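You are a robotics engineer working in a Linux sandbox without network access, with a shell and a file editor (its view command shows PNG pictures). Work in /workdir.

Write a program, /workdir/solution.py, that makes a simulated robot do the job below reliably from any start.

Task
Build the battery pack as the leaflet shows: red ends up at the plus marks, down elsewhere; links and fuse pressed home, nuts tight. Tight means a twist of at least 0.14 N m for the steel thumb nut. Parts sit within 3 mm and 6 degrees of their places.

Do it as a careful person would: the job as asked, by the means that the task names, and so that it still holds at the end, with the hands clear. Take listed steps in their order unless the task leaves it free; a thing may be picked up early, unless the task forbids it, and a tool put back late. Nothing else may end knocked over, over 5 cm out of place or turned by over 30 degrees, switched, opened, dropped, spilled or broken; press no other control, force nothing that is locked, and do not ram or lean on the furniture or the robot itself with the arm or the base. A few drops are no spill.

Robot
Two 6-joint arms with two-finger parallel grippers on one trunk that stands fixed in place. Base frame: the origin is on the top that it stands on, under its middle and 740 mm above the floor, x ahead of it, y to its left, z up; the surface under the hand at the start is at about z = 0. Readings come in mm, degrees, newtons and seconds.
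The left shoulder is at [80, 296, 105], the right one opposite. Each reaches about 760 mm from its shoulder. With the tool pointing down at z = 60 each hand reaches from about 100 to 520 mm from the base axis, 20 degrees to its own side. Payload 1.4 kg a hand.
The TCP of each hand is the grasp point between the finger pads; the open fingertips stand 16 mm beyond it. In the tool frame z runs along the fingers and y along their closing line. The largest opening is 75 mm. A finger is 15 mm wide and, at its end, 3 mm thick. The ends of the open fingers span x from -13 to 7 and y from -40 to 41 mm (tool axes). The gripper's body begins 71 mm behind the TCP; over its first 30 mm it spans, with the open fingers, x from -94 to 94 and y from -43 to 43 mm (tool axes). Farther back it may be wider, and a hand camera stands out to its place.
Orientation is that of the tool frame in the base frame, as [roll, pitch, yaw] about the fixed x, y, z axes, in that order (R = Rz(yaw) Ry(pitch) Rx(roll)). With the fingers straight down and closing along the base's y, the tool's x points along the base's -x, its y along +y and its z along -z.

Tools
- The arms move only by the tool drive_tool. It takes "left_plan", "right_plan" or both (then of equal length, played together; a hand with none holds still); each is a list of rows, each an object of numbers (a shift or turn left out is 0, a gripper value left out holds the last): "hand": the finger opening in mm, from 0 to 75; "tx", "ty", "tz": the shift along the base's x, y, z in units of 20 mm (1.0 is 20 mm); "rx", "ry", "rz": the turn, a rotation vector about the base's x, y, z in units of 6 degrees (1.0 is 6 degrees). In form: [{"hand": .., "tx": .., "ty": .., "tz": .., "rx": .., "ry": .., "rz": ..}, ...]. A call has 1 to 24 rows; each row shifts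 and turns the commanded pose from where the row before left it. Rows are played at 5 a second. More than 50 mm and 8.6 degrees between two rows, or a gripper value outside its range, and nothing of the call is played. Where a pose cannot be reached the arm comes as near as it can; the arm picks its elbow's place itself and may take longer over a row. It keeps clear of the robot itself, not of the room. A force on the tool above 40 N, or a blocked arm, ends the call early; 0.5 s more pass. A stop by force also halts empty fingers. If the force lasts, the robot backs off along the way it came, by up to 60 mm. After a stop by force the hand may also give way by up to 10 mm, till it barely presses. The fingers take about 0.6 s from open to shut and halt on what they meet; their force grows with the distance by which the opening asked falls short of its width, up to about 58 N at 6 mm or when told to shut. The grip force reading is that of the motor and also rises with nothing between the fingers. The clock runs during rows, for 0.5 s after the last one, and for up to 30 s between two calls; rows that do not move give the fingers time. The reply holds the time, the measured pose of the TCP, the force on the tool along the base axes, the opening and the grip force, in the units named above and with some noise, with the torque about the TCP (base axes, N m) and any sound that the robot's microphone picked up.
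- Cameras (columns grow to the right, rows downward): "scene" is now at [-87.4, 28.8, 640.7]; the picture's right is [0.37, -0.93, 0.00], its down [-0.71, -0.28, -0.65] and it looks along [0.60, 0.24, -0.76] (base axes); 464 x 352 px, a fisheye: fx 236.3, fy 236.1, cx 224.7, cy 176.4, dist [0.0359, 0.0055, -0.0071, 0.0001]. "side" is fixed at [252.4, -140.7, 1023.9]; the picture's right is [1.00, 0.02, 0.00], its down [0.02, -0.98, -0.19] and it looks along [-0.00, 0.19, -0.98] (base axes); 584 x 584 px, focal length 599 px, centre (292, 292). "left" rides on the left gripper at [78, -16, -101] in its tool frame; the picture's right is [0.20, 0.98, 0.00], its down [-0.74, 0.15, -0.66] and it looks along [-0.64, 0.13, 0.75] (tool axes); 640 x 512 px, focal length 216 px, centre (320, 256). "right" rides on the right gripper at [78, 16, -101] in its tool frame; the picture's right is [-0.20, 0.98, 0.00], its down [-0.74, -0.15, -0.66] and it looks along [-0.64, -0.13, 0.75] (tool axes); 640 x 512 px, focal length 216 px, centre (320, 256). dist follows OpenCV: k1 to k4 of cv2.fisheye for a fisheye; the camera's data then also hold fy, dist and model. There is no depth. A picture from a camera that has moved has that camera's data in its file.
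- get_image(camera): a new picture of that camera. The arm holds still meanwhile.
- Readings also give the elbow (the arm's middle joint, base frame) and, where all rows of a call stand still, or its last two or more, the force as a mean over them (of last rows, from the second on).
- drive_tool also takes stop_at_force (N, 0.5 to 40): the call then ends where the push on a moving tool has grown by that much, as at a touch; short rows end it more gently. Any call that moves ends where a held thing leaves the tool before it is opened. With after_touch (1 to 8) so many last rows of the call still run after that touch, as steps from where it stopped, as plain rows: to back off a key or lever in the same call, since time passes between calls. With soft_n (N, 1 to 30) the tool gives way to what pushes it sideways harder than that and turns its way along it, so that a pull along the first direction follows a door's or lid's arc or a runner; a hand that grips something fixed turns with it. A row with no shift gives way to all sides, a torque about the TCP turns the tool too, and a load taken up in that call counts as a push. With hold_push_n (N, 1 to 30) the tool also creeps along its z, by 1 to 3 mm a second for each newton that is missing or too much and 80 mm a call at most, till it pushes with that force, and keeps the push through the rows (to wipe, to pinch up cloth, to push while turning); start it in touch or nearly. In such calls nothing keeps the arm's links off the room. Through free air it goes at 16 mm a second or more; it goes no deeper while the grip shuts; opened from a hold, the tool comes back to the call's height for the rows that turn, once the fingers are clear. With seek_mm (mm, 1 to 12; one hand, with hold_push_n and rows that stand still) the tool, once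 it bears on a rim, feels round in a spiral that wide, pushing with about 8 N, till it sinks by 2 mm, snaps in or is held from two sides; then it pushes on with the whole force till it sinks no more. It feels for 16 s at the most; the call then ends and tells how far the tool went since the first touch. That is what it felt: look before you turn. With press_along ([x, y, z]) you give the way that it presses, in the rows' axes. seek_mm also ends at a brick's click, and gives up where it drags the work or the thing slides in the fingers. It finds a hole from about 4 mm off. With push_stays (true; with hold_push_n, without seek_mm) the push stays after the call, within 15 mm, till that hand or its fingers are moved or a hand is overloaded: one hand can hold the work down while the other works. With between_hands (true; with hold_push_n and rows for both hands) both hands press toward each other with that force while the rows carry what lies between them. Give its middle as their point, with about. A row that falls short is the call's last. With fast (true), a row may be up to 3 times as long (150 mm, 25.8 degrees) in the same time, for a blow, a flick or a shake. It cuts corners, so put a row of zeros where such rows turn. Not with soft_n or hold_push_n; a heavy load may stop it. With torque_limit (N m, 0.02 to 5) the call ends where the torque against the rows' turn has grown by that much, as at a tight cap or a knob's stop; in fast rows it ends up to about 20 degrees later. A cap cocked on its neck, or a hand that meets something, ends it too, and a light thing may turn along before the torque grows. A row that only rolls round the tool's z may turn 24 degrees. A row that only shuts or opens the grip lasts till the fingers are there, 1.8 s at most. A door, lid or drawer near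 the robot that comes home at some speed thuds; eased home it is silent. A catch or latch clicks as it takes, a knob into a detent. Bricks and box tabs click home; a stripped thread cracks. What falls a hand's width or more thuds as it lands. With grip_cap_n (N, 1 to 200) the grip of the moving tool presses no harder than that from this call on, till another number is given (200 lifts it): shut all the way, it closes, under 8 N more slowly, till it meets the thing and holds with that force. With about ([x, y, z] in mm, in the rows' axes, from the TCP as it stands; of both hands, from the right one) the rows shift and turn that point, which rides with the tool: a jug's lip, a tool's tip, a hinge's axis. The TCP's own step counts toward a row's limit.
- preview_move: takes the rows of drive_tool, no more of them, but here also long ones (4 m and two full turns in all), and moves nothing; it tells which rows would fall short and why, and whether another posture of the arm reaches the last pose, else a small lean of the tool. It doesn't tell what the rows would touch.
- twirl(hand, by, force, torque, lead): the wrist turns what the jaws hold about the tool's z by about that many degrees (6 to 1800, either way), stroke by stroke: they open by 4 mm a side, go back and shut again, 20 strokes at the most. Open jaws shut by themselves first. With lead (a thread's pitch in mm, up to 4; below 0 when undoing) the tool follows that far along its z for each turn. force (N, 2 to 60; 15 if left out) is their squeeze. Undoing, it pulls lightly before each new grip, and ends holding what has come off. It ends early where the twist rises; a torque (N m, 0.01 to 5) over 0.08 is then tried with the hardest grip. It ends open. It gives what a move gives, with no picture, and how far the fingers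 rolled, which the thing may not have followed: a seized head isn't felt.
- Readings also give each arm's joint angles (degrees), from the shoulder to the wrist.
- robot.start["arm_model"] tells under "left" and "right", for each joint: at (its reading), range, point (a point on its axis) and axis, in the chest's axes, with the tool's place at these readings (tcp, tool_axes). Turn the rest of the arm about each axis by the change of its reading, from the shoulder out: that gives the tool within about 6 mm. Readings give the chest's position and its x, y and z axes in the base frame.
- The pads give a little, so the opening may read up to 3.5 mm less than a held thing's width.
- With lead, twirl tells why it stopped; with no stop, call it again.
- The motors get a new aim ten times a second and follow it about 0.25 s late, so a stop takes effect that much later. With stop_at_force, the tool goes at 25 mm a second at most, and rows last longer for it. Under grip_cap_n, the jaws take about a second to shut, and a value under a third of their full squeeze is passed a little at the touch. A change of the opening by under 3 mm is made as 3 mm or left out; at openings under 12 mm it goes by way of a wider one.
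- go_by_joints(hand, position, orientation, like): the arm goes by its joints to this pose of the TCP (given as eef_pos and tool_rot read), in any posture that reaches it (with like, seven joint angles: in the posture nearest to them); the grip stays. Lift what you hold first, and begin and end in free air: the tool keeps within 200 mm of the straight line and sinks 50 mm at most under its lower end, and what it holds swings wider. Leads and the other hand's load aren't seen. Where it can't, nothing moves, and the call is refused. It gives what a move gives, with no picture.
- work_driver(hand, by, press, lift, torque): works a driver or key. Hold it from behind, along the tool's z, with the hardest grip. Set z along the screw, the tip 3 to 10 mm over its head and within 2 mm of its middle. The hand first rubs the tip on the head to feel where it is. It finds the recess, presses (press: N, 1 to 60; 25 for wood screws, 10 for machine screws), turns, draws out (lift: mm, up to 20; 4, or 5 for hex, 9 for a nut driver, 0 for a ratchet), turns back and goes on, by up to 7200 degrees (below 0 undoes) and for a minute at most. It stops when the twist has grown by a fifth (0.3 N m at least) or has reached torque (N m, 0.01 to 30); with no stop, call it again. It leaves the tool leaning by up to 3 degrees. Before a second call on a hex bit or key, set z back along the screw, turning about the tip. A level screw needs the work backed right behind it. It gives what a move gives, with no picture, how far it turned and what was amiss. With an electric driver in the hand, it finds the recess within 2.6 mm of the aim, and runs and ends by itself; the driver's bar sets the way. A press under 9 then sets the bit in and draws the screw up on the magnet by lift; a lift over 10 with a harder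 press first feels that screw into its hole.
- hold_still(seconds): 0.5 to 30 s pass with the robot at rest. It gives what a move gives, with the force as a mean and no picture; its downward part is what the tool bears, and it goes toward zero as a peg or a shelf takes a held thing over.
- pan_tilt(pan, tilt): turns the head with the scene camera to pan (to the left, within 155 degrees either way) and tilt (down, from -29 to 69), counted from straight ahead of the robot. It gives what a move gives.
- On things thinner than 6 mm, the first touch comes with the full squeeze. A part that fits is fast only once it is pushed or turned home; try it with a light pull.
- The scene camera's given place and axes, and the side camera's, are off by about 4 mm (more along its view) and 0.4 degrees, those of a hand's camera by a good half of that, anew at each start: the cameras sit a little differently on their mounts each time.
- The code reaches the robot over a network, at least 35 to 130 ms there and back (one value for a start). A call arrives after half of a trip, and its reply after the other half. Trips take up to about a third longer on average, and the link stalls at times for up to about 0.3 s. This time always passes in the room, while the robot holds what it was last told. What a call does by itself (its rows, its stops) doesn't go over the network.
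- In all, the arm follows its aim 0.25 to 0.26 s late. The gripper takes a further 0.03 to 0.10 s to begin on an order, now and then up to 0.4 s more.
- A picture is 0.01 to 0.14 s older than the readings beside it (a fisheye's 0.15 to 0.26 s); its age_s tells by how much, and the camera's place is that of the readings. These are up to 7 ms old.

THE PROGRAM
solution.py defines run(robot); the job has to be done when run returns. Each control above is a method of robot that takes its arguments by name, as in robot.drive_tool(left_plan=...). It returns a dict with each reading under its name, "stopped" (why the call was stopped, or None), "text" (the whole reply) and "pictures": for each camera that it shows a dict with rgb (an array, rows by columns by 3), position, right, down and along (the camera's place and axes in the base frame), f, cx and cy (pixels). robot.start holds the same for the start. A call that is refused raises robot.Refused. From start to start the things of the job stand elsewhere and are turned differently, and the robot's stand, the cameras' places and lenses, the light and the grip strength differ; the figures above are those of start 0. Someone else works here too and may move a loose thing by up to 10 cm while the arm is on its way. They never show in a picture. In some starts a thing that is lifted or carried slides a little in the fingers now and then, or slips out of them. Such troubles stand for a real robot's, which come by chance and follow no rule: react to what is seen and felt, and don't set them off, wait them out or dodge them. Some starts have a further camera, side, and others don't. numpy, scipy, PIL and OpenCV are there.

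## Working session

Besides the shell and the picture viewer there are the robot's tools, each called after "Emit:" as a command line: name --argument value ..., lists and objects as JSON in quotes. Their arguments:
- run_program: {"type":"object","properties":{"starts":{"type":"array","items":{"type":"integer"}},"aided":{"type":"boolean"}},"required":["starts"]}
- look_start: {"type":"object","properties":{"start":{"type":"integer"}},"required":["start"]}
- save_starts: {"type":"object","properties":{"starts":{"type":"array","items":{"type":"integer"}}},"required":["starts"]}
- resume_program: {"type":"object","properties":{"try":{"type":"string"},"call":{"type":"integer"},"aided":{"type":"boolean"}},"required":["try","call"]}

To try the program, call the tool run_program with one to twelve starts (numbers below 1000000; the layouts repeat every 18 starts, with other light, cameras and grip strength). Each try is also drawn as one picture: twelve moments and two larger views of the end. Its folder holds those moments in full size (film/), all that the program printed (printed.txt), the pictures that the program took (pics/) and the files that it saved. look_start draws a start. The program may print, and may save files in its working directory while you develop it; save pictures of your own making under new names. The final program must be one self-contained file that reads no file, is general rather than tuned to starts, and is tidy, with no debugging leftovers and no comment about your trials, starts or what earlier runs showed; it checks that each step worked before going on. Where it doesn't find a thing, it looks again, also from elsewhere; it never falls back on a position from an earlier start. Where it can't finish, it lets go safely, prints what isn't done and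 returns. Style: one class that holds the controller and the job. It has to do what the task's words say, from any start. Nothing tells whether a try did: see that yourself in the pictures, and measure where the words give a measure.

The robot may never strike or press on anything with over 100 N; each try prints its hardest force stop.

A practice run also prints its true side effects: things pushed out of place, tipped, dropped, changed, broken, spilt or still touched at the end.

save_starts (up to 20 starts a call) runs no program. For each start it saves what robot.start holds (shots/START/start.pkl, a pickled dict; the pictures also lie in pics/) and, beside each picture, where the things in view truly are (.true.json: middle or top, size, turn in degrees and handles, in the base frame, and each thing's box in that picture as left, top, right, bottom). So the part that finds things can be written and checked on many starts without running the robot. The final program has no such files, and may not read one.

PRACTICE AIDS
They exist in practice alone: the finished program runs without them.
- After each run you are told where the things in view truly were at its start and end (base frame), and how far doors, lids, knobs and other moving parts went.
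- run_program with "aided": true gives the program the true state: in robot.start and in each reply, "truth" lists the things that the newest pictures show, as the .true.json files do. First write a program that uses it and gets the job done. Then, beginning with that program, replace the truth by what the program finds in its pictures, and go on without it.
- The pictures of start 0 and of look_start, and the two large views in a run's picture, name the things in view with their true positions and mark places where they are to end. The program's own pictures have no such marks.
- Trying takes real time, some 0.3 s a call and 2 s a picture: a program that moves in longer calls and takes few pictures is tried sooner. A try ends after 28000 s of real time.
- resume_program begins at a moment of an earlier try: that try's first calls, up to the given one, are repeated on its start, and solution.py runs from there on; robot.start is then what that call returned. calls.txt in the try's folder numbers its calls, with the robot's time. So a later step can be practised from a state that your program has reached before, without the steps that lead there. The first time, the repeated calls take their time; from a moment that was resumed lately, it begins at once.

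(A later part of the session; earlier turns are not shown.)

```bash
cd /workdir && cat src/e3_plan.py
```

```text
    # ------------------------------------------------------------ planning how to take and place a part

    def room(self, hand, tools):
        """How far the joints are from their limits at many tool poses, worked out batch by batch."""
        flat = tools.reshape(-1, 4, 4)
        batches = np.array_split(flat, len(flat) // 10000 + 1)
        rooms = [joint_room(joints_for(hand, self.world @ batch)) for batch in batches]
        return np.concatenate(rooms).reshape(tools.shape[:-2])

    def stances(self, kind, frames, ways, most_lean=62, most_skew=38):
        """Where either tool would be, within its reach, to hold a part at these poses in these ways."""
        found = []
        for turned in symmetries(kind)[:, None] @ np.array([way.approach for way in ways]):
            rises = frames[:, 2, :3] @ turned[:, :3, 1:3]
            way, place = np.nonzero((rises[..., 1] < -np.cos(np.radians(most_lean)))
                                    & (np.abs(rises[..., 0]) < np.sin(np.radians(most_skew))))
            tools = frames[place] @ turned[way]
            room, gap = np.array([self.room(hand, tools) for hand in HANDS]), floor_gap(tools)
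            hand, k = np.nonzero((room > 0) & (gap > 2))
            found.append((place[k], hand, way[k], tools[k], 4 / (room[hand, k] + 3) + 3 / gap[k]))
        place, hand, way, tools, cost = (np.concatenate(column) for column in zip(*found))
        lean, skew = np.degrees(np.arccos(np.clip(-tools[:, 2, 2], -1, 1))), np.degrees(np.arcsin(tools[:, 2, 1]))
        cost += np.array([each.cost / 2 for each in ways])[way] + 0.6 * (lean / 45) ** 2 + (skew / 18) ** 2
        for barred in self.barred:
            near = np.linalg.norm(tools[:, :3, 3] - barred[:3, 3], axis=1) < 60
            cost[near] += 1.5 * np.exp(-(((tools[near] - barred)[:, :3] * (3, 3, 3, 0.05)) ** 2).sum((1, 2)))
        hold = hand * len(grips(kind)) + np.array([each.number for each in ways])[way]
        return SimpleNamespace(place=place, hand=hand, way=way, tool=tools, hold=hold, leeway=0 * cost, cost=cost)

    def tightness(self, stances, some, ways, gap, rise, part):
        """What it costs that the ways straight down to some stances are tight; infinite where they are blocked."""
        floors = [(TABLE, np.eye(4)), (FIXTURE[0], np.eye(4))]
        bodies = [body for body in self.obstacles(part) if body[0] is not TABLE and body[0] is not FIXTURE[0]]
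        costs, widths = np.full(len(some), np.inf), np.array([way.width for way in ways])[stances.way[some]]
        for side, width in set(zip(stances.hand[some], widths)):
            group = np.flatnonzero((stances.hand[some] == side) & (widths == width))
            hand, tools = HANDS[side], stances.tool[some[group]]
            q = np.array([self.postures(hand, moved(tools, height * UP)) for height in (0, rise / 4, rise / 2, rise)])
            room = joint_room(q, width + gap).min(0)
            least = np.where(room > 2, 6.0, room - 9)
            for level, opening in ((0, gap), (0, 0), (1, gap), (2, gap), (3, gap)):
                live = np.flatnonzero(least > 0.5)
                if len(live):
                    centres, radii = self.balls(hand, q[level, live], width + opening)
                    radii = radii + 3 * (radii > 12)
                    floor = clearance(centres, radii, floors if level == 0 else [], 1.0)
                    around = clearance(centres, radii, bodies, 6.0)
                    least[live] = np.min([least[live], around, floor + 9 * (floor > 0.3)], axis=0)
            good, stances.leeway[some[group]] = least > 0.5, least
            line = apply(tools[good], np.linspace((14, 0, -4), self.arms[hand].mount[:3, 3], 14))
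            blind = clearance(line, np.full(14, 3.0), bodies, 1.0) < 0 if good.any() else 0
            costs[group[good]] = 1.5 / (least[good] + 0.5) + 3 / room[good] + 1.0 * blind
        return costs

    def open_stances(self, part, frames, ways, gap, rise, most_lean=62):
        found = self.stances(part.kind, frames, ways, most_lean)
        found.cost += self.tightness(found, np.arange(len(found.cost)), ways, gap, rise, part)
        return found

    def awkward_grips(self, part):
        """Grips for a part in a tight spot: the usual ones are jostled, and those with the most leeway live on."""
        ways = grips(part.kind)
        for scale in (1, 1, 0.5, 0.3):
            tries = ways + jostled(part.kind, ways, 400 if part.form.round.all() else 1500, scale, self.random)
            found = self.open_stances(part, squared_up(part.kind, part.frame)[None], tries, PICK_GAP, HOVER)
            ranked = [tries[k] for k in dict.fromkeys(found.way[np.argsort(np.minimum(found.cost, 50 - found.leeway))])]
            ways = [way for k, way in enumerate(ranked)
                    if sum(each.number == way.number for each in ranked[:k]) < 5][:30] or ways
        return ways

    def fitting_stances(self, part, frames, ways):
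        """Open stances at goals. A hard push bends the wrist least at a small lean; a nut needs room to be turned."""
        fitting = FITS[part.kind]
        found = self.open_stances(part, frames, ways, RELEASE_GAP, fitting.rise, fitting.lean)
        found.cost += (fitting.pushes[0] / 21 * (found.tool[:, 2, 0] + 0.15) / 0.35) ** 2
        for side, hand in enumerate(HANDS * (part.kind == "nut")):
            own = found.hand == side
            rolled = found.tool[own, None] @ [spin(z=roll) for roll in range(-120, 61, 30)]
            room = joint_room(self.postures(hand, rolled))
            found.cost[own] += (4 / (np.maximum(room, 0) + 2)).sum(1)
        return found

    def relay_stances(self, kind):
        if kind not in self.relays:
            self.relays[kind] = self.stances(kind, relay_poses(kind).frames, grips(kind), most_skew=7)
        return SimpleNamespace(**{**vars(self.relays[kind]), "cost": self.relays[kind].cost.copy()})

    def meeting(self, part, takers):
        """The move that best passes the part in a hand to the other, which takes one of these (cost, grip); or None."""
        giver, taker = part.hand, OTHER[part.hand]
        giving, options = SimpleNamespace(tool=inverse(part.in_hand), width=part.grip.width), []
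        for cost, way in takers:
            takings = symmetries(part.kind) @ way.tool
            options += zip(cost + passing_costs(giving, takings, way.width), itertools.repeat(way), takings)
        options = sorted((option for option in options if np.isfinite(option[0])), key=lambda option: option[0])[:60]
        if not options:
            return None
        count = 360000 // max(len(options), 5)
        tools, bodies = np.tile(np.eye(4), (count, 1, 1)), self.obstacles()
        tools[:, :3, :3] = Rotation.from_quat(self.random.normal(size=(count, 4))).as_matrix()
        tools[:, :3, 3] = self.random.uniform((-170, -230, 110), (70, 230, 240), (count, 3))
        tools = tools[joint_room(self.postures(giver, tools)) > 8]
        others = tools[:, None] @ part.in_hand @ [taking for _, _, taking in options]
        place, option = np.nonzero(self.room(taker, others) > 10)
        pairs, at = {giver: tools[place], taker: others[place, option]}, tools[place, :3, 3]
        cost = at[:, 2] / 150 + 30 / (distance_to(self.base, at * (1, 1, 0)) + 30)
        cost += np.array([each[0] for each in options])[option]
        for hand, poses in pairs.items():
            local = apply(inverse(poses @ self.arms[hand].mount), grid((110, 4), (250, 7), 0))
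            shown = (np.abs(local[..., :2]) < local[..., 2:] * (1.3, 1.0)).all(2).mean(1)
            cost += 2 * (1 - shown) ** 2 + 15 / np.maximum(joint_room(self.postures(hand, poses)), 1)
            cost[joint_room(self.postures(hand, poses @ shift(z=-HOVER)), OPEN) < 5] = np.inf
        for k in np.argsort(cost)[:min(150, np.isfinite(cost).sum())]:
            sets = [self.balls(hand, self.postures(hand, poses[k] @ [np.eye(4), shift(z=-HOVER)]), OPEN)
                    for hand, poses in pairs.items()]
            bulks = [(centres[:, radii > 12], radii[radii > 12]) for centres, radii in sets]
            apart_gaps = [ball_gaps(*own, centres[0], radii) for own, (centres, radii) in (bulks, bulks[::-1])]
            if np.min(apart_gaps) > 10 and min(clearance(*balls, bodies).min() for balls in sets) > 15:
                total, way, taking = options[option[k]]
                return SimpleNamespace(act=self.hand_over, part=part, hand=giver, tool=pairs[giver][k], grip=way,
                                       taking=taking, cost=total)
        return None

    def plan(self, parts, goals):
        """The next move on the cheapest way of one of these parts to one of the goals, or None.

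        Where no one grip leads to a goal, a part is passed to the other hand at last, and before
        that put down and gripped anew, twice at most.
        """
        held, kind = parts[0] if parts[0].hand else None, parts[0].kind
        if held and held.misjudged:
            return self.shedding(held)
        ways, frames = grips(kind), np.array([goal.frame for goal in goals])
        ends = self.fitting_stances(parts[0], frames, ways)
        direct = least_by(ends.hold, ends.cost, 2 * len(ways)).reshape(2, -1)
        last, takers = direct.copy(), {hand: [] for hand in HANDS}
        for side, hand in enumerate(HANDS * (kind in PASSED)):
            for number in np.argsort(direct[side])[:min(8, np.isfinite(direct[side]).sum())]:
                takers[hand].append((direct[side, number], ways[number]))
                last[1 - side] = np.minimum(last[1 - side], direct[side, number] + costs_to_pass(kind, number))
        if held is None:
            return next(filter(None, self.first_moves(parts, last.ravel())), None)
        own, moves = present_grip(held), []
        ends = self.fitting_stances(held, frames, own)
        for k in np.flatnonzero((ends.hand == HANDS.index(held.hand)) & np.isfinite(ends.cost)):
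            moves.append(SimpleNamespace(act=self.fit_in, part=held, hand=held.hand, tool=ends.tool[k],
                                         goal=goals[ends.place[k]], cost=ends.cost[k] - held.regrips))
        if min((move.cost for move in moves), default=np.inf) > direct.min() + PASSING_COST:
            moves += [self.meeting(held, takers[OTHER[held.hand]]), self.plan_relays(parts, own, last.ravel())]
        return min(filter(None, moves), key=lambda move: move.cost, default=None) or self.shedding(held)

    def first_moves(self, parts, last):
        """Moves to begin with, or None each: a pick by a usual grip, picks by awkward ones, pushes out of tight spots.

        A part at whose spot several tries have failed is mostly pushed rather than gripped awkwardly.
        """
        yield self.plan_relays(parts, grips(parts[0].kind), last)
        sure = [part for part in parts if part.rechecked]
        yield from (self.shoving(part) for part in sure if part.doubtful and self.random.random() < 0.7)
        yield from (self.plan_relays([part], self.awkward_grips(part), last) for part in parts)
        yield from (self.shoving(part) for part in sure)

    def ways_out(self, part):
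        """Level directions in which a part is free to slide, first those to open spots far from the arms' feet."""
        points, options = apply(part.frame, part.form.points[::4]), []
        walls = [(form, frame) for form, frame in self.obstacles(part)
                 if apply(frame, [form.least, form.most])[:, 2].max() > max(0, points[:, 2].min()) + 3]
        feet = apply(inverse(self.world), list(ARM_FOOT.values())) - points.mean(0)
        for way in [turn(heading * UP)[:, 0] for heading in range(0, 360, 10)]:
            gaps = clearance(points + np.linspace(0, SHOVE, 9)[:, None, None] * way, np.zeros(len(points)), walls)
            before, after = (min(150, np.hypot(*(feet - length * way).T[:2]).min()) for length in (0, SHOVE))
            if gaps.min() > min(gaps[0], 4) - 1.5 and after > before - 1:
                options.append((gaps[-1] + after / 2 + self.random.uniform(0, 4), way))
        return [way for _, way in sorted(options, key=lambda option: -option[0])]

    def shoving(self, part):
        """The move that pushes a part out of its spot with the shut fingertips, or None."""
        points, middle = apply(part.frame, part.form.points), apply(part.frame, middle_of(part.form))
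        middle[2] = max(0, points[:, 2].min()) + 2.8
        leaning = np.array([spin(z=yaw) @ spin(y=lean) @ spin(x=skew) @ shift(z=-TIP)
                            for yaw in range(0, 360, 10) for lean in (175, 185, 195) for skew in (-20, -10, 0, 10, 20)])
        for way, aside, hand in itertools.product(self.ways_out(part)[:12], (0, 2.5, -2.5, 5, -5), HANDS):
            tools = moved(leaning, middle + (((points - middle) @ way).min() - 11) * way + aside * np.cross(UP, way))
            path = [length * way + height * UP for height in (0, HOVER) for length in np.linspace(0, SHOVE, 6)]
            for k, step in enumerate(path):
                tools = tools[joint_room(self.postures(hand, moved(tools, step))) > 4]
                if len(tools):
                    q, itself = self.postures(hand, moved(tools, step)), [(part.form, part.frame)] * (k == 0)
                    tools = tools[(self.gaps(hand, q, 0, self.landmarks() + self.scenery() + itself) > 1)
                                  & (self.gaps(hand, q, 0, self.resting(part)) > 4)]
                if not len(tools):
                    break
            else:
                tool = tools[np.argmax(np.abs(way @ tools[:, :3, :2]).max(1) - tools[:, 2, 2])]
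                return SimpleNamespace(act=self.shove, part=part, hand=hand, tool=tool, way=way, cost=np.inf)
        return None

    def shedding(self, part):
        """The move that leaves the part in a hand on a free spot of the mat just as it hangs there, or None."""
        frames, reach = [], np.linalg.norm(part.form.most - part.form.least) / 2
        spots = grid((60, 7), (300, 21), 0) - (210, 0, -4)
        bodies = self.landmarks() + self.scenery()[1:] + self.resting()
        spots = spots[clearance(spots[:, None], np.array([reach]), bodies) > 0]
        for heading in (-60, 0, 60):
            frame = spin(z=heading) @ spin(y=175) @ part.in_hand
            height = DROP + max(TIP, -apply(frame, part.form.points)[:, 2].min())
            frames += [moved(frame, (x, y, height)) for x, y, _ in spots]
        found = self.open_stances(part, np.reshape(frames, (-1, 4, 4)), present_grip(part), PICK_GAP, HOVER)
        found.cost[found.hand != HANDS.index(part.hand)] = np.inf
        if not np.isfinite(found.cost).any():
            return None
        tool = found.tool[found.cost.argmin()]
        return SimpleNamespace(act=self.put_down, part=part, hand=part.hand, tool=tool, rest=None, cost=np.inf)

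    def plan_relays(self, parts, own, last):
        """The cheapest pick of one of these parts or, for a part in a hand, the cheapest place to put it down.

        last is what it costs to bring the part to its goal from each hold without putting it down.
        """
        held, kind = parts[0] if parts[0].hand else None, parts[0].kind
        spots, relays = relay_poses(kind), self.relay_stances(kind)
        tables, tested = [(relays, grips(kind))], np.zeros(len(spots.falls), bool)
        if held:
            starts = [self.stances(kind, moved(spots.frames, DROP * UP), own, most_skew=7)]
            starts[0].cost[starts[0].hand != HANDS.index(held.hand)] = np.inf
            tables.append((starts[0], own))
        else:
            starts = [self.open_stances(part, squared_up(kind, part.frame)[None], own, PICK_GAP, HOVER)
                      for part in parts]
        tolls = RELAY_COST + (spots.falls != np.arange(len(tested)))
        for _ in range(200):
            # onward[n] is the cost from each hold to a goal by n relays; leaving[n] that from each relay pose.
            onward, leaving = [last], []
            for _ in range(2):
                lying = least_by(relays.place, relays.cost + onward[-1][relays.hold], len(tested))
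                leaving.append(lying[spots.falls] + tolls)
                onward.append(least_by(relays.hold, relays.cost + leaving[-1][relays.place], len(last)))
            totals = [start.cost + (np.array(leaving)[:, start.place] if held else np.array(onward)[:, start.hold])
                      for start in starts]
            best = int(np.argmin([total.min(initial=np.inf) for total in totals]))
            if not np.isfinite(totals[best].min(initial=np.inf)):
                return None
            left, k = np.unravel_index(totals[best].argmin(), totals[best].shape)
            start, stops = starts[best], []
            hold = start.hold[k]
            for n in reversed(range(left + bool(held))):
                stop = start.place[k] if held and not stops else relays.place[
                    np.argmin(np.where(relays.hold == hold, relays.cost + leaving[n][relays.place], np.inf))]
                stops += [stop, spots.falls[stop]]
                from_there = np.where(relays.place == stops[-1], relays.cost + onward[n][relays.hold], np.inf)
                hold = relays.hold[from_there.argmin()]
            if tested[stops].all():
                return SimpleNamespace(act=self.put_down if held else self.pick, part=parts[best],
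                                       hand=HANDS[start.hand[k]], tool=start.tool[k], grip=own[start.way[k]],
                                       cost=totals[best].min(), rest=spots.frames[stops[1]] if held else None)
            self.test_relay(parts[best], next(stop for stop in stops if not tested[stop]), tables, tested)
        return None

    def test_relay(self, part, stop, tables, tested):
        """Adds to the stances at a relay pose what the things about it cost."""
        bodies = self.resting(part) + self.scenery()[1:]
        points = apply(relay_poses(part.kind).frames[stop], part.form.points[::5])
        free = clearance(points[None], np.zeros(len(points)), bodies)[0] > 14
        for stances, ways in tables:
            some = np.flatnonzero((stances.place == stop) & np.isfinite(stances.cost))
            stances.cost[some] += self.tightness(stances, some, ways, PICK_GAP, HOVER, part) - 0.4 if free else np.inf
        tested[stop] = True
```

```bash
cd /workdir && cat src/e1_motion.py
```

```text
OUT_OF_REACH = "out of reach"


class Setback(Exception):
    """A step did not go as planned; the part is looked for and tried anew."""


class Lost(Setback):
    """A part is not where it was thought to be."""

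    def __init__(self, part, reason):
        super().__init__(reason)
        self.part = part


def waypoints(poses, pace):
    """Poses on the straight ways between these, at most pace mm apart."""
    found = poses[:1]
    for start, end in zip(poses, poses[1:]):
        count = int(np.max(np.divide(apart(start, end), (pace, min(8, pace / 2))))) + 1
        found += [between(start, end, (k + 1) / count) for k in range(count)]
    return found


def rows_along(poses):
    """The rows of drive_tool that lead from the first of these poses through the others."""
    steps = [np.r_[(end - start)[:3, 3] / 20, angles(end[:3, :3] @ start[:3, :3].T) / 6]
             for start, end in zip(poses, poses[1:])]
    return [dict(zip(("tx", "ty", "tz", "rx", "ry", "rz"), step.tolist())) for step in steps]


class PackBuilder:
    """Drives both arms, keeps a model of the table and builds the pack."""

    def __init__(self, robot):
        self.robot = robot
        self.random = np.random.default_rng(1)
        self.world, self.snaps, self.watcher = shift(320), 0, None
        self.arms = {hand: SimpleNamespace(
            flaws=np.zeros(len(FLAW_SPREAD)), flaw_cover=np.diag(FLAW_SPREAD ** 2), sightings=[], nudge=None,
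            gains=[], part=None, ahead=[]) for hand in HANDS}
        self.note(robot.start)
        for hand, arm in self.arms.items():
            arm.given_mount = inverse(arm.read) @ camera_frame(robot.start["pictures"][hand])
            arm.mount = arm.given_mount
        self.plus = PLUS_LAYOUT
        self.base = base_shape(self.plus)
        self.leaflet = shift(145) @ spin(y=14)
        self.parts, self.stages, self.barred, self.misses, self.relays, self.surveyed = [], [], [], [], {}, False

    # ------------------------------------------------------------ where the arms are

    def note(self, reply):
        """Takes the readings from a reply of the robot."""
        self.snaps += "heard: snap" in reply["text"]
        for hand, arm in self.arms.items():
            rotation = Rotation.from_euler("xyz", reply[hand + "_tool_rot"], degrees=True).as_matrix()
            arm.read, arm.width = pose(reply[hand + "_eef_pos"], rotation), reply[hand + "_width"]
            arm.q = joints_for(hand, arm.read)
        return reply

    def nudge(self, hand, q):
        """What the last picture showed beyond the model of the arm; it fades as the arm moves on."""
        if self.arms[hand].nudge is None:
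            return np.eye(4)
        there, miss = self.arms[hand].nudge
        return untwist(miss * np.exp(-np.sum((q - there) ** 2) / 35 ** 2))

    def tool(self, hand):
        """The true pose of the tool in the world."""
        arm = self.arms[hand]
        return inverse(self.world) @ flawed_chain(hand, arm.q, arm.flaws)[0] @ self.nudge(hand, arm.q)

    def postures(self, hand, tools):
        """The joint readings at which the model of the arm has these tool poses."""
        flaws = self.arms[hand].flaws
        true = joints_for(hand, inverse(foot_flaw(hand, flaws)) @ self.world @ tools @ inverse(untwist(flaws[24:])))
        return true - joint_flaws(hand, true - joint_flaws(hand, true - flaws[:6], flaws), flaws)

    def aimed(self, hand, tool):
        """The joint readings for a tool pose, allowing for what the last picture showed."""
        return self.postures(hand, tool @ inverse(self.nudge(hand, self.postures(hand, tool))))

    def posture(self, hand, tool):
        q = self.aimed(hand, tool)
        if joint_room(q) < -2:
            raise Setback("the %s hand does not reach there" % hand)
        return q

    # ------------------------------------------------------------ what is in the way

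    def landmarks(self):
        return [(form, np.eye(4)) for form in [self.base] + FIXTURE]

    def scenery(self):
        fixed = [(form, np.eye(4)) for form in [TABLE] + FITTINGS + ROOM]
        return fixed + [(LEAFLET, self.leaflet), (STAND, inverse(self.world))]

    def resting(self, but=None):
        """The parts that no hand holds."""
        return [(part.form, part.frame) for part in self.parts if part is not but and part.hand is None]

    def obstacles(self, but=None):
        unseen = [] if self.surveyed else [(shape([box((-300, 200), 420, (0, 78), "mat", edges=False)]), np.eye(4))]
        return self.landmarks() + self.scenery() + self.resting(but) + unseen

    def balls(self, hand, q, width, load=None):
        """Balls that fill the arm at postures (n, 6), with a load of (shape, pose in the tool)."""
        tool, centres, lines = flawed_chain(hand, q, self.arms[hand].flaws)
        local, radii = gripper_balls(hand, round(width))
        if load is not None:
            points = load[0].points[::len(load[0].points) // 60 + 1]
            local, radii = np.vstack([local, apply(load[1], points)]), np.r_[radii, np.full(len(points), 1.5)]
        points = np.concatenate([apply(tool, local), arm_balls(centres, lines)[:, 3:]], 1)
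        return apply(inverse(self.world), points), np.r_[radii, ARM_RADII[3:]]

    def load(self, hand):
        part = self.arms[hand].part
        return None if part is None else (part.form, part.in_hand)

    def gaps(self, hand, q, width, bodies):
        """Clearance of the arm with its load, at postures (n, 6), from the bodies and the other arm."""
        other = self.arms[OTHER[hand]]
        centres, radii = self.balls(hand, q, width, self.load(hand))
        gaps = clearance(centres, radii, bodies)
        for posture in [other.q] + other.ahead:
            (theirs,), their_radii = self.balls(OTHER[hand], posture[None], other.width, self.load(OTHER[hand]))
            near = ball_gaps(centres[:, ::6], radii[::6], theirs[::3], their_radii[::3]) < 130
            gaps[near] = np.minimum(gaps[near], ball_gaps(centres[near], radii, theirs, their_radii))
        return gaps

    # ------------------------------------------------------------ moving

    def drive(self, hand, rows, **options):
        """Plays rows with one hand; returns why the robot stopped them, if it did."""
        try:
            reply = self.note(self.robot.drive_tool(**{hand + "_plan": rows}, **options))
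        except self.robot.Refused as refusal:
            raise Setback("a move was refused: %s" % refusal) from refusal
        return reply["stopped"] or (OUT_OF_REACH if OUT_OF_REACH in reply["text"] else None)

    def follow(self, hand, postures, pace, width=None, **options):
        """Leads an arm through postures; returns why it was stopped, if it was.

        Where something holds the arm back, its aim is taken back toward where it is.
        """
        arm = self.arms[hand]
        poses = waypoints([arm.read, *chain(hand, np.array(postures))[0]], pace)
        for first in range(0, len(poses) - 1, 24):
            some = poses[first:first + 25]
            rows = rows_along(some)
            if width is not None and not first:
                rows[0]["hand"] = float(width)
            stopped = self.drive(hand, rows, **options)
            if stopped:
                return stopped
            lag = apart(arm.read, some[-1])[0]
            if lag > 25:
                eased = between(some[-1], arm.read, min(1 - 20 / lag, 80 / lag))
                self.drive(hand, rows_along(waypoints([some[-1], eased], 45)))
                return "held back"
        return None

    def steps(self, hand, start, goal, pace):
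        """Postures on the straight line of the joints, about pace mm apart."""
        tools = chain(hand, np.linspace(start, goal, 7))[0]
        moves = twist(inverse(tools[:-1]) @ tools[1:])
        length = 6 * max(np.linalg.norm(moves[:, :3], axis=1).max(), 4 * np.linalg.norm(moves[:, 3:], axis=1).max())
        return np.linspace(start, goal, int(length / pace) + 2)[1:]

    def route(self, hand, goal, width):
        """Postures to pass on a way to the goal that keeps clear of everything."""
        start, bodies = self.arms[hand].q, self.obstacles()
        ends = np.array([start, goal])
        end_gaps, end_places = self.gaps(hand, ends, width, bodies), chain(hand, ends)[0][:, :3, 3]
        end_rooms = joint_room(ends, width)

        def clear(q):
            away = np.linalg.norm(chain(hand, q)[0][:, None, :3, 3] - end_places, axis=2)
            needed = np.minimum(margin, (end_gaps - 1.5 + margin * away / 110).min(1))
            needed_room = np.minimum(margin / 2 - 1, (end_rooms - 0.5 + margin * away / 200).min(1))
            return (self.gaps(hand, q, width, bodies) >= needed) & (joint_room(q, width) >= needed_room)

        def length(a, b):
            return np.linalg.norm((a - b) * (1, 1, 0.8, 0.6, 0.6, 0.4), axis=-1)

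        def onward(here):
            for k, node in enumerate(nodes):
                yield (length(here, node) + 3, 1.5 * length(node, goal), k or None,
                       lambda node=node: node if clear(self.steps(hand, here, node, 9)).all() else None)

        middle = (start + goal) / 2
        lifts = [(0, -lift, bend * lift, tip * lift, 0, 0) for lift in (7, 15, 28) for bend, tip in ((0, 0), (-0.8, 1))]
        above = [joints_for(hand, moved(chain(hand, ends)[0], height * UP)) for height in (25, 60, 110)]
        for margin in (13, 9, 5):
            if clear(self.steps(hand, start, goal, 9)).all():
                return [goal]
            scatter = self.random.normal(size=(100, 6)) * (22, 20, 20, 25, 20, 25)
            nodes = np.vstack([q + lifts for q in (start, middle, goal)] + above + [
                PARKED, middle - (0, 20, 10, 0, 0, 0) + scatter[:60],
                start + scatter[60:80] / 2, goal + scatter[80:] / 2])
            nodes = nodes[joint_room(nodes) > 1]
            nodes = np.vstack([goal, nodes[clear(nodes)]])
            found = cheapest(start, onward, 300)
            if found is not None:
                return found[1]
        raise Setback("no clear way for the %s hand" % hand)

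    def travel(self, hand, goal, width=None):
        """Takes the arm through free air to a posture, slowly where that is tight, setting the opening on the way."""
        arm, watcher, self.watcher = self.arms[hand], self.watcher, None
        if watcher == OTHER[hand]:
            self.park(watcher)
        if width is None and np.abs(goal - arm.q).max() < 1:
            return
        for stride in (3, 1):
            widest, path = max(arm.width, width or 0), []
            stops = [arm.q] + self.route(hand, goal, widest)
            for start, end in zip(stops, stops[1:]):
                steps = self.steps(hand, start, end, 12)
                tight = self.gaps(hand, steps, widest, self.obstacles()) < 12
                path += [*steps[tight | (np.arange(len(steps))[::-1] % stride == 0)], end]
            stopped = self.follow(hand, path, 45, width)
            if stopped in (None, OUT_OF_REACH) and np.abs(goal - arm.q).max() < 5:
                return
            if arm.part:
                self.check_hold(hand)
        raise Setback("the %s hand did not get through: %s" % (hand, stopped))

    def slide(self, hand, tool, pace=10, **options):
        """Moves the tool along a straight line; returns why it was stopped, if it was."""
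        start = self.tool(hand)
        count = int(apart(start, tool)[0] / 25) + 1
        path = [self.posture(hand, between(start, tool, (k + 1) / count)) for k in range(count)]
        return self.follow(hand, path, pace, **options)

    def press(self, hand, force, rows=8, **options):
        """Pushes straight down with this force, eases off and takes back most of the bend that is left in the wrist."""
        arm, tool = self.arms[hand], self.tool(hand)
        ends = chain(hand, self.postures(hand, np.array([tool, moved(tool, -5 * UP)])))[0][:, :3, 3]
        way, before = unit(ends[1] - ends[0]).tolist(), arm.q
        self.drive(hand, [{}] * rows, hold_push_n=force, press_along=way, **options)
        if force > 6:
            self.drive(hand, [{}] * 4, hold_push_n=3, press_along=way)
        unbent = np.r_[arm.q[:3], before[1:4].sum() - arm.q[1:3].sum(), before[4:]]
        bend = (arm.read - chain(hand, unbent)[0])[:3, 3]
        if np.linalg.norm(bend) > 10:
            self.drive(hand, rows_along(waypoints([arm.read, moved(arm.read, bend - 5 * unit(bend))], 6)[:25]))

    def settle(self, hand, tool, across=0.5, along=1.0, point=(0, 0, TIP)):
        """Nudges the tool, against the friction of the joints, till a point of it is this near across and in height.

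        Returns whether something is in the way.
        """
        before, strain, asked = np.inf, 0.0, self.tool(hand)[:3, 3]
        for _ in range(6):
            now = self.tool(hand)
            miss = apply(now, point) - apply(tool, point)
            size = np.linalg.norm(miss)
            if np.hypot(*miss[:2]) < across and abs(miss[2]) < along and apart(now, tool)[1] < 0.4 + across / 2:
                break
            strain += size * (size > max(1.8, 0.75 * before))
            if strain > 9:
                self.slide(hand, moved(now, now[:3, 3] - asked))
                return True
            aim = between(now, tool, 1 if size > 2.5 else 0.65)
            if self.slide(hand, aim, 5):
                return apart(self.tool(hand), tool)[0] > 2 * across + 1
            before, asked = size, asked + aim[:3, 3] - now[:3, 3]
        return False

    def back_off(self, hand):
        """Draws a hand straight back till its arm is well clear of the room."""
        arm = self.arms[hand]
        q = joints_for(hand, np.array([moved(arm.read, (-back, 0, 0)) for back in range(0, 121, 20)]))
        clear = self.gaps(hand, q, arm.width, self.scenery()).argmax()
        if clear:
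            self.follow(hand, q[1:clear + 2], 21)

    def park(self, hand, alone=False):
        """Takes an arm out of the way. If it cannot get there and need not move alone, the other arm goes first."""
        try:
            if np.abs(self.arms[hand].q - PARKED).max() > 4:
                self.travel(hand, PARKED)
        except Setback as trouble:
            if alone or isinstance(trouble, Lost):
                raise
            self.park(OTHER[hand], alone=True)
            self.park(hand, alone=True)
```

```bash
cd /workdir && sed -n '1034,1075p;1347,1375p' runs/039_start155/out.txt | cut -c1-170 | grep -v "^  look"; cat ck.py | head -40
```

```text
   FORCED DROP spacer [ -3. -70. 136.] w 0.0
Trying anew: the spacer is not in the left hand.
   standing 3 WRONG spacer e0.01/149 o0.14 BAD [-0.0 -0.0 0.0] 0.0deg ERR [-5.0 8.0 0.0]
 detect 3 views 4s sp[5 -80 81]t
   TRUE [([5, -80, 89], 0)] EST [([5, -80, 88], 2)]
 detect 11 views 13s sp[5 -80 82]t
   TRUE [([5, -80, 89], 0)] EST [([5, -80, 89], 0)]
 detect 31 views 14s sp[-117 58 16]
   TRUE [([5, -80, 89], 0)] EST [([-110, 58, 16], 90)]
== call 1126 t=1667 spacer 1 cpu 235 MB 449
 plan 2.4s ('left', 'pick', 'tilt', 43, '[-115.3 61.8 30.7]', 'cost 14.4', 'w11 awkward')
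   TRUE [([5, -80, 89], 0)] EST [([-88, -59, 14], 89)]
== call 1577 t=2717 spacer 1 cpu 409 MB 453
 plan 3.4s ('left', 'shove', 'tilt', -5, '[-68.7 -61.5 27.1]', 'cost inf', False)
   settle 1 [0.2 0.9 2.4] -> [0.2 -0.3 0.4] 0.4deg
   settle 1 [0.7 0.3 19.9] -> [0.6 0.2 0.2] 0.5deg
   LAG 12 None
   settle 5 [0.5 -0.0 12.0] -> [1.1 1.3 5.1] 1.4deg
Trying anew: the spacer had to be pushed out of its spot.
   standing 3 WRONG spacer e0.01/51 o0.17 BAD [-0.0 -0.0 -0.1] 0.0deg ERR [-8.0 9.0 0.0]
 detect 3 views 3s 
   TRUE [([5, -80, 89], 0), ([8, -81, 89], 0)] EST []
 detect 11 views 10s sp[8 -80 82]t
   TRUE [([5, -80, 89], 0), ([8, -81, 89], 0)] EST [([7, -80, 89], 1)]
"""ck(run,call) -> PackBuilder from a checkpoint (offline, no robot)"""
from core import *
import core,pickle,time,sys
def ck(run,call):
    b=PackBuilder.__new__(PackBuilder); vars(b).update(pickle.load(open(f'/workdir/runs/{run}/ck/{call}.pkl','rb'))); b.relays={}
    for p in b.parts: p.form=SHAPES[p.kind]; p.misjudged=getattr(p,"misjudged",False)
    b.watcher=None; b.misses=getattr(b,"misses",[])
    for a in b.arms.values(): a.ahead=[]
    return b
def todo(b):
    for s in b.stages:
        g=[g for g in s.goals if g.part is None]
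        if g:
            parts=[p for p in b.parts if p.kind==s.kind and p.place is None]
            return [p for p in parts if p.hand] or parts,g
def desc(m): return None if m is None else (m.hand,m.act.__name__,m.tool[:3,3].round(1),round(float(m.cost),2))
np.set_printoptions(precision=2,suppress=True,linewidth=170)
```

```bash
cd /workdir && sed -n '/def survey/,$p' src/e2_look.py
```

```text
    def survey(self, count, about=None):
        """So many pictures that together show the workplace best, or the part of it about a point."""
        spots = grid((300, 21), (480, 33), 0) + (0, 0, 15)
        spots = spots[[self.free_place(spot + (0, 0, 110)) for spot in spots]]
        if about is None:
            interest = 1 / (1 + (distance_to(FIXTURE[0], spots) / 150) ** 4)
        else:
            interest = np.exp(-np.sum((spots - about)[:, :2] ** 2, axis=1) / 130 ** 2)
        for hand in HANDS:
            self.park(hand)
        offers = {hand: self.outlooks(hand, spots) for hand in HANDS}
        chosen, seen, views = {hand: [] for hand in HANDS}, np.zeros(len(spots)), []
        for _ in range(count):
            gains = {hand: np.r_[offers[hand][1] @ (interest * 0.45 ** seen), 0] for hand in HANDS}
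            hand = max(HANDS, key=lambda hand: gains[hand].max())
            if gains[hand].max() > 0:
                q, quality = (column[gains[hand].argmax()] for column in offers[hand])
                chosen[hand].append((q, quality @ (distance_to(self.base, spots) < 100)))
                seen += quality
                quality[:] = 0
        for hand, arm in self.arms.items():
            for width in itertools.islice(itertools.cycle((OPEN, 44, OPEN, 20)), len(chosen[hand])):
                costs = [np.linalg.norm(q - arm.q) - 20 * landmarks * (not arm.sightings)
                         for q, landmarks in chosen[hand]]
                with contextlib.suppress(Setback):
                    self.travel(hand, chosen[hand].pop(int(np.argmin(costs)))[0], OPEN if self.surveyed else width)
                    views.append(self.look(hand))
            self.park(hand)
        return views

    def calibrate(self, hand, views):
        """Finds from the fingers in these views how the camera truly sits on the gripper."""
        arm = self.arms[hand]
        views = [view for view in views if view.hand == hand]
        mount = fit_mount(views, moved(arm.mount, arm.flaws[24:27]))
        change, arm.mount, arm.nudge = arm.mount @ inverse(mount), mount, None
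        arm.sightings = [(q, tool @ change, weight) for q, tool, weight in arm.sightings]
        arm.flaws, arm.flaw_cover = fit_flaws(hand, arm.sightings, arm.flaws)
        for view in views:
            view.own = [(form, frame @ change) for form, frame in view.own]
            view.gain = steady_gain(view.gain, arm.gains + [view.gain])

    def free_place(self, point):
        """Whether a loose part can be at this point: before the leaflet and inside nothing known."""
        local = apply(inverse(self.leaflet), point)
        behind = local[0] > 0 and abs(local[1]) < 215
        on_robot = point[2] > 35 and distance_to(STAND, apply(self.world, [point]))[0] < 25
        return not behind and not on_robot and clearance(point[None, None], np.zeros(1), self.obstacles())[0] > 0.8

    def misgiving(self, point):
        """How much less a part is believed to be at a point, for the picks that failed there."""
        return 0.07 * min(4, sum(np.linalg.norm(point - miss) < 15 for miss in self.misses))

    def detect(self, views, kinds, rechecked=False):
        """Adds the parts that are missing from the model and that these views show."""
        for kind in kinds:
            missing = NEEDED[kind] - sum(part.kind == kind for part in self.parts)
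            if missing > 0:
                bodies = self.landmarks()[:1] + self.landmarks()[2:] + [(form, np.eye(4)) for form in FITTINGS]
                others = self.landmarks() + self.scenery() + self.resting()
                fits = search(kind, views, bodies + self.resting(), others, self.free_place, self.misgiving,
                              missing, self.random)
                self.parts += [SimpleNamespace(kind=kind, form=SHAPES[kind], frame=fit.frame, flat=fit.flat,
                                               doubtful=fit.misgiving > 0.1, rechecked=rechecked, hand=None,
                                               place=None, regrips=0, slid=False, misjudged=False) for fit in fits]
```

```bash
cd /workdir && sed -n '/^LOOKS\|^# .*rests\|^# How/,$p' src/c2_find.py | sed -n '1,260p'
```

```text
LOOKS = {"holder": looks("white", (0, 0, 6), (35, 150), [UPRIGHT], 8),
         "board": looks("green", (0, 0, 2), (20, 120), [UPRIGHT, spin(y=25), spin(y=-25)], 8),
         "cell": looks("red", (0, 0, 60), (5, 26), [UPRIGHT, SIDEWAYS, UPSIDE_DOWN], 15),
         "link": looks("orange", (0, 0, 4), (9, 45), [SIDEWAYS, UPSIDE_DOWN, UPRIGHT] + LEANING, 15),
         "fuse": looks("fuse", (0, 0, 4), (6, 24), [SIDEWAYS, UPSIDE_DOWN] + LEANING, 20),
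         "spacer": looks("black", (0, 0, 7), (7, 20), [UPRIGHT, SIDEWAYS], 25),
         "nut": looks("steel", (0, 0, 9), (7, 26), [UPRIGHT, SIDEWAYS, UPSIDE_DOWN], 20)}


def middle_of(form):
    return (form.least + form.most) / 2


def ways_to_lie(kind, step):
    upright_rod = [SHAPES[kind].round.all() and abs(rest[2, 2]) > 0.99 for rest in LOOKS[kind].rests]
    return np.array([spin(z=heading) @ rest for rest, any_heading in zip(LOOKS[kind].rests, upright_rod)
                     for heading in ([0] if any_heading else range(0, 360, step))])


def paint_map(view):
    """The paint of each pixel; the view also gets the slope of its brightness."""
    if not hasattr(view, "paints"):
        colours = view.image / view.gain.astype(np.float32)
        view.paints = classify(colours)
        level = cv2.GaussianBlur(np.log(colours[..., 0] + colours[..., 1] + 30), (0, 0), 0.9)
        view.slope = np.dstack(np.gradient(level)[::-1])
    return view.paints


def corners(solid):
    if not solid.round:
        return np.array(list(itertools.product(*zip(solid.low, solid.high))))
    ring = np.exp(2j * np.pi * np.arange(10) / 10) * (solid.high[0] - solid.low[0]) / 1.92
    middle = (solid.low + solid.high) / 2
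    return np.vstack([np.c_[middle[0] + ring.real, middle[1] + ring.imag, np.full(10, z)]
                      for z in (solid.low[2], solid.high[2])])


def known_map(view, bodies, paint):
    """Where the bodies cover the view: their range in each pixel, and the pixels that may have this paint."""
    reach, explained = np.full(view.image.shape[:2], 1e5, np.float32), np.zeros(view.image.shape[:2], np.uint8)
    kin = {"black": ("black", "pit", "shade", "hand", "fins", "white", "green"), "white": ("white", "paper"),
           "steel": tuple(PAINT), "red": ("red", "orange"), "orange": ("red", "orange")}.get(paint, (paint,))
    eye, drawn = view.frame[:3, 3], []
    for form, frame in bodies:
        for solid in form.solids:
            points = apply(frame, corners(solid))
            if ((points - eye) @ view.frame[:3, 2]).min() > 8:
                hull = cv2.convexHull(np.round(pixels(view, points)).astype(np.int32))
                drawn.append((np.linalg.norm(points.mean(0) - eye), hull, solid.paint))
    for distance, hull, own in sorted(drawn, key=lambda entry: -entry[0]):
        cv2.fillConvexPoly(reach, hull, float(distance))
        if own in kin:
            cv2.fillConvexPoly(explained, hull, 1)
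    return reach, cv2.dilate(explained, np.ones((5, 5) if paint == "steel" else (3, 3))) > 0


def steel_map(view):
    """Pixels that may show steel: grey ones on the mat and uneven ones on the smooth plate."""
    places = np.dstack(np.meshgrid(*map(np.arange, view.image.shape[1::-1])))
    plate, inner, outer = FIXTURE[0], True, False
    for height in (0, PLATE_TOP):
        off = (np.abs(on_level(view, places, height) - middle_of(plate))
               - (plate.most - plate.least) / 2)[..., :2].max(2)
        inner, outer = (off < -3) & inner | (height == 0), (off < 2.5) | outer
    grey = np.isin(paint_map(view), [CODE["plate"], CODE["white"]])
    return grey & np.where(inner, np.linalg.norm(view.slope, axis=2) > 0.028, ~outer)


def evidence(view, bodies, paint):
    """The blobs of a paint that no known body explains, as a map and as a list of centres and sizes."""
    reach, explained = known_map(view, bodies + view.own, paint)
    mask = ((steel_map(view) if paint == "steel" else paint_map(view) == CODE[paint]) & ~explained).astype(np.uint8)
    if paint in ("steel", "green", "white"):
        mask = cv2.morphologyEx(mask, cv2.MORPH_CLOSE, np.ones((7, 7)))
    outlines = [line for line in cv2.findContours(mask, cv2.RETR_EXTERNAL, cv2.CHAIN_APPROX_SIMPLE)[0]
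                if cv2.contourArea(line) > 4]
    filled = cv2.drawContours(np.zeros_like(mask), outlines, -1, 1, cv2.FILLED)
    moments = [cv2.moments(line) for line in outlines]
    return SimpleNamespace(view=view, reach=reach, explained=explained, gaps={},
                           depth=cv2.distanceTransform(filled, cv2.DIST_L2, 3),
                           blobs=[(m["m10"] / m["m00"], m["m01"] / m["m00"], m["m00"] ** 0.5 + 1) for m in moments])


def lookup(proof, points):
    """Rows and columns of world points in a view, and whether the view should show them."""
    view = proof.view
    at = pixels(view, points)
    shown = in_picture(view, at, 1)
    column, row = np.moveaxis(np.where(shown[..., None], np.round(at), 0).astype(int), -1, 0)
    return row, column, shown & (proof.reach[row, column] > np.linalg.norm(points - view.frame[:3, 3], axis=-1) - 6)


def seeds(kind, proofs, free):
    """Places, best first, at which the rays through a kind's blobs meet in several views."""
    heights, lines, (least, most) = np.arange(2.0, WORK_HIGH[2], 2), [], LOOKS[kind].size
    for proof in proofs:
        view = proof.view
        for x, y, size in proof.blobs:
            line = on_level(view, np.tile((x, y), (len(heights), 1)), heights)
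            depth = (line - view.frame[:3, 3]) @ view.frame[:3, 2]
            fits = (size * depth > least * view.f) & (size * depth < 1.4 * most * view.f)
            fits &= ((line > WORK_LOW) & (line < WORK_HIGH)).all(1)
            if kind == "nut":
                fits &= (heights < 36) | (heights > SHOULDER + 8) & (np.abs(line[:, :2]) < (35, 85)).all(1)
            if fits.any():
                lines.append(np.where(fits[:, None], line, 1e4))
    if not lines:
        return
    lines = np.array(lines)
    votes, hits, chances = np.zeros((3,) + lines.shape[:2])
    for proof in proofs:
        row, column, shown = lookup(proof, lines)
        depth = proof.depth[row, column]
        weight = shown * np.minimum(1, 250 / np.linalg.norm(lines - proof.view.frame[:3, 3], axis=2)) ** 3
        hits, chances = hits + shown * (depth > 0), chances + weight
        votes += weight * np.where(depth > 0, 1 + 0.08 * np.minimum(depth, 6),
                                   np.where(proof.explained[row, column], 0, -0.7))
    votes = np.where((hits >= 2) & (lines[..., 0] < 5e3), votes / (chances + 1), -9)
    best, found = votes.argmax(1), []
    for k in np.argsort(-votes.max(1)):
        point = lines[k, best[k]]
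        new = all(np.linalg.norm(point - other) > 0.45 * most for other in found)
        if votes[k, best[k]] > 0.15 and new and free(point):
            found.append(point)
            yield point


@functools.lru_cache(maxsize=None)
def probes(kind):
    """Points just under the skin of a kind, for each paint by which it is known."""
    form, found = SHAPES[kind], {}
    inset = form.points - np.clip(form.points - ((form.low + form.high) / 2)[form.owner], -0.5, 0.5)
    for paint in {form.paint[0], *np.intersect1d(form.paint, VIVID)}:
        points = inset[(form.paint[form.owner] == paint) & form.bulky[form.owner]]
        found[paint] = points[np.random.default_rng(0).permutation(len(points))[:48 if paint == form.paint[0] else 12]]
    return found


def agreement(kind, proofs, frames, reach):
    """For each pose of a part, how near to its paints (within about reach mm) the views show it: 0 to 1.

    Of two poses that lie within the paint, the one that fills more of it counts for more.
    """
    merits, area = [], 0.0
    for paint, points in probes(kind).items():
        points, main = apply(frames, points), paint == SHAPES[kind].paint[0]
        for proof in proofs:
            view = proof.view
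            if paint not in proof.gaps:
                alike = np.isin(view.paints, list(probes(kind)) if main else paint)
                proof.gaps[paint] = cv2.distanceTransform((~alike).astype(np.uint8), cv2.DIST_L2, 3)
            row, column, shown = lookup(proof, points)
            way = frames[0, :3, 3] - view.frame[:3, 3]
            gap = proof.gaps[paint][row, column] * np.linalg.norm(way) / view.f
            merits.append(np.where(shown, 1 / (1 + gap / reach), 0.65))
            if main:
                across = (points - points.mean(1, keepdims=True)) @ axes(way, (1, 0.1, 0))[:, :2]
                area = area + np.sqrt(1 + np.abs(np.linalg.det(across.transpose(0, 2, 1) @ across)))
    return np.hstack(merits).mean(1) * (area / area.max()) ** (0 if SHAPES[kind].round.all() else 0.25)


def set_down(form, frame, count=1):
    """The pose raised or lowered so that the part stands on the nearest levels of the workplace."""
    lowest = apply(frame, form.points)[:, 2].min() - 0.15
    return [moved(frame, (0, 0, level - lowest))
            for level in sorted(LEVELS, key=lambda level: abs(level - lowest))[:count]]


def poses_by_paint(kind, seed, proofs, flat, random):
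    """Likely poses of a coloured part: its ways to lie at the seed are jostled, and the best live on."""
    form = SHAPES[kind]
    middle, size = pose(middle_of(form)), np.max(form.most - form.least)
    frames = pose(seed) @ ways_to_lie(kind, 15) @ pose(-LOOKS[kind].anchor)
    if flat:
        frames = np.array([low for frame in frames if np.abs(frame[2, :3]).max() > 0.99
                           for low in set_down(form, frame, 2)])
    frames = frames @ middle
    spread = np.array([2 + 0.15 * size, 2 + 0.15 * size, 0, 0, 0, 8] if flat else [2 + 0.1 * size] * 2 + [3, 8, 8, 8])
    for scale, survivors in zip(np.geomspace(1, 0.1, 9), (36, 24, 16, 12, 10, 8, 8, 6, 6)):
        count = 800 // len(frames) + 1
        moves = scale * spread * random.normal(size=(count, 6)) * (random.random((count, 6)) < 0.6)
        moves[0] = 0
        tries = np.repeat(frames[:, None], count, 1)
        tries[..., :3, :3] = Rotation.from_rotvec(moves[:, 3:], degrees=True).as_matrix() @ tries[..., :3, :3]
        tries[..., :3, 3] += moves[:, :3]
        merit = agreement(kind, proofs, tries.reshape(-1, 4, 4) @ inverse(middle), 0.5 + 0.05 * scale * size)
        merit, kept = merit.reshape(len(frames), -1), []
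        for k in np.argsort(-merit.max(1)):
            frame = tries[k, merit[k].argmax()]
            alike = [abs(frame[2, 3] - other[2, 3]) < 3.5 and apart(frame, other)[1] < 22 for other in kept]
            if len(kept) < survivors and not any(alike) and merit[k].max() > merit.max() - 0.3 * scale - 0.08:
                kept.append(frame)
        frames = np.array(kept)
    return list(frames @ inverse(middle)) if merit.max() > 0.45 else []


def poses_by_edges(kind, seed, views, others):
    """Likely poses of a steel part: where, lying flat near the seed, its edges meet most contrast."""
    form, steps, found = SHAPES[kind], grid((13.5, 19), (13.5, 19), 0), []
    floor = PLATE_TOP if distance_to(FIXTURE[0], np.array([[seed[0], seed[1], 8.0]]))[0] < 0 else 0.0
    below = seed[2] - trace(others, seed, -UP[None])[0][0]
    for level, way in itertools.product([floor] * int(seed[2] < 40) + [below] * int(below > 21), ways_to_lie(kind, 24)):
        frame = pose(seed) @ way @ pose(-LOOKS[kind].anchor)
        frame, contrast = moved(frame, (level + 0.15 - apply(frame, form.points)[:, 2].min()) * UP), []
        for view in views:
            edges = seen_edges(view, [(form, frame)], others)
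            if len(edges.points):
                slope = sample(view.slope, pixels(view, edges.points + steps[:, None]))
                contrast.append(np.minimum(np.abs((slope * edges.normal).sum(2)), 0.07))
        if contrast:
            merit = np.hstack(contrast).mean(1)
            found.append((merit.max(), moved(frame, steps[merit.argmax()])))
    found = [frame for merit, frame in sorted(found, key=lambda entry: -entry[0]) if merit > 0.02]
    return [frame for k, frame in enumerate(found) if k < 3 or abs(frame[2, 2]) > 0.9]


def overlap(kind, frame, views, others):
    """How well the part's paints and those in the views cover each other: 0 to 1."""
    form = SHAPES[kind]
    counts = {paint: np.zeros(2) for paint in probes(kind)}
    for view in views:
        at = pixels(view, apply(frame, form.points))
        margin = 0.12 * np.ptp(at, axis=0).max() + 1
        low = np.maximum(at.min(0) - margin, 0)
        high = np.minimum(at.max(0) + margin, np.array(view.image.shape[1::-1]) - 1)
        if (high - low).min() < 3:
            continue
        step = int(np.sqrt(np.prod(high - low) / 1500)) + 1
        places = np.dstack(np.meshgrid(*[np.arange(int(a), int(b), step) for a, b in zip(low, high)])).reshape(-1, 2)
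        _, due, which = trace([(form, frame)] + others + view.own, view.frame[:3, 3], rays_of(view, places))
        seen, weight = paint_map(view)[places[:, 1], places[:, 0]], min(1, 500 / len(places))
        for paint in counts:
            steel = paint == CODE["steel"]
            own = (which == 0) & (due == paint)
            shown = np.isin(seen, [CODE["plate"], CODE["white"]] if steel else paint)
            stray = shown & (due != paint) & (due == CODE["mat"] if steel else PALETTE[due].sum(1) > 200)
            counts[paint] += weight * np.array([(own & shown).sum(), own.sum() + 0.5 * stray.sum()])
    return np.mean([hit / (total + 3) for hit, total in counts.values()])


def merit_of(kind, edges, paint):
    """How good a fit is, from its edges and its paint. Steel is hardly known by its colour."""
    return np.average([edges, paint], weights=(4 if kind == "nut" else 1, 1))


def views_of(point, radius, views, bodies, count):
    """The views that best show a ball about a point: near, whole, unhidden and from different sides."""
    ranked, ball = [], point + radius * np.vstack([np.zeros(3), np.eye(3)[:2], -np.eye(3)[:2]])
    for view in views:
        ways = ball - view.frame[:3, 3]
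        ranges, inside = np.linalg.norm(ways, axis=1), in_picture(view, pixels(view, ball), 5)
        if inside[0]:
            shown = inside & (trace(bodies + view.own, view.frame[:3, 3], unit(ways))[0] > ranges - 12 - radius / 2)
            cost = (ways[0] @ view.frame[:3, 2] + 2 * ranges[0]) * (3 - 2 * shown.mean() + 0.3 * (not view.sure))
            ranked += [[cost, unit(ways[0]), view]] * bool(shown.any())
    chosen = []
    while ranked and len(chosen) < count:
        _, way, view = ranked.pop(int(np.argmin([entry[0] for entry in ranked])))
        chosen.append(view)
```

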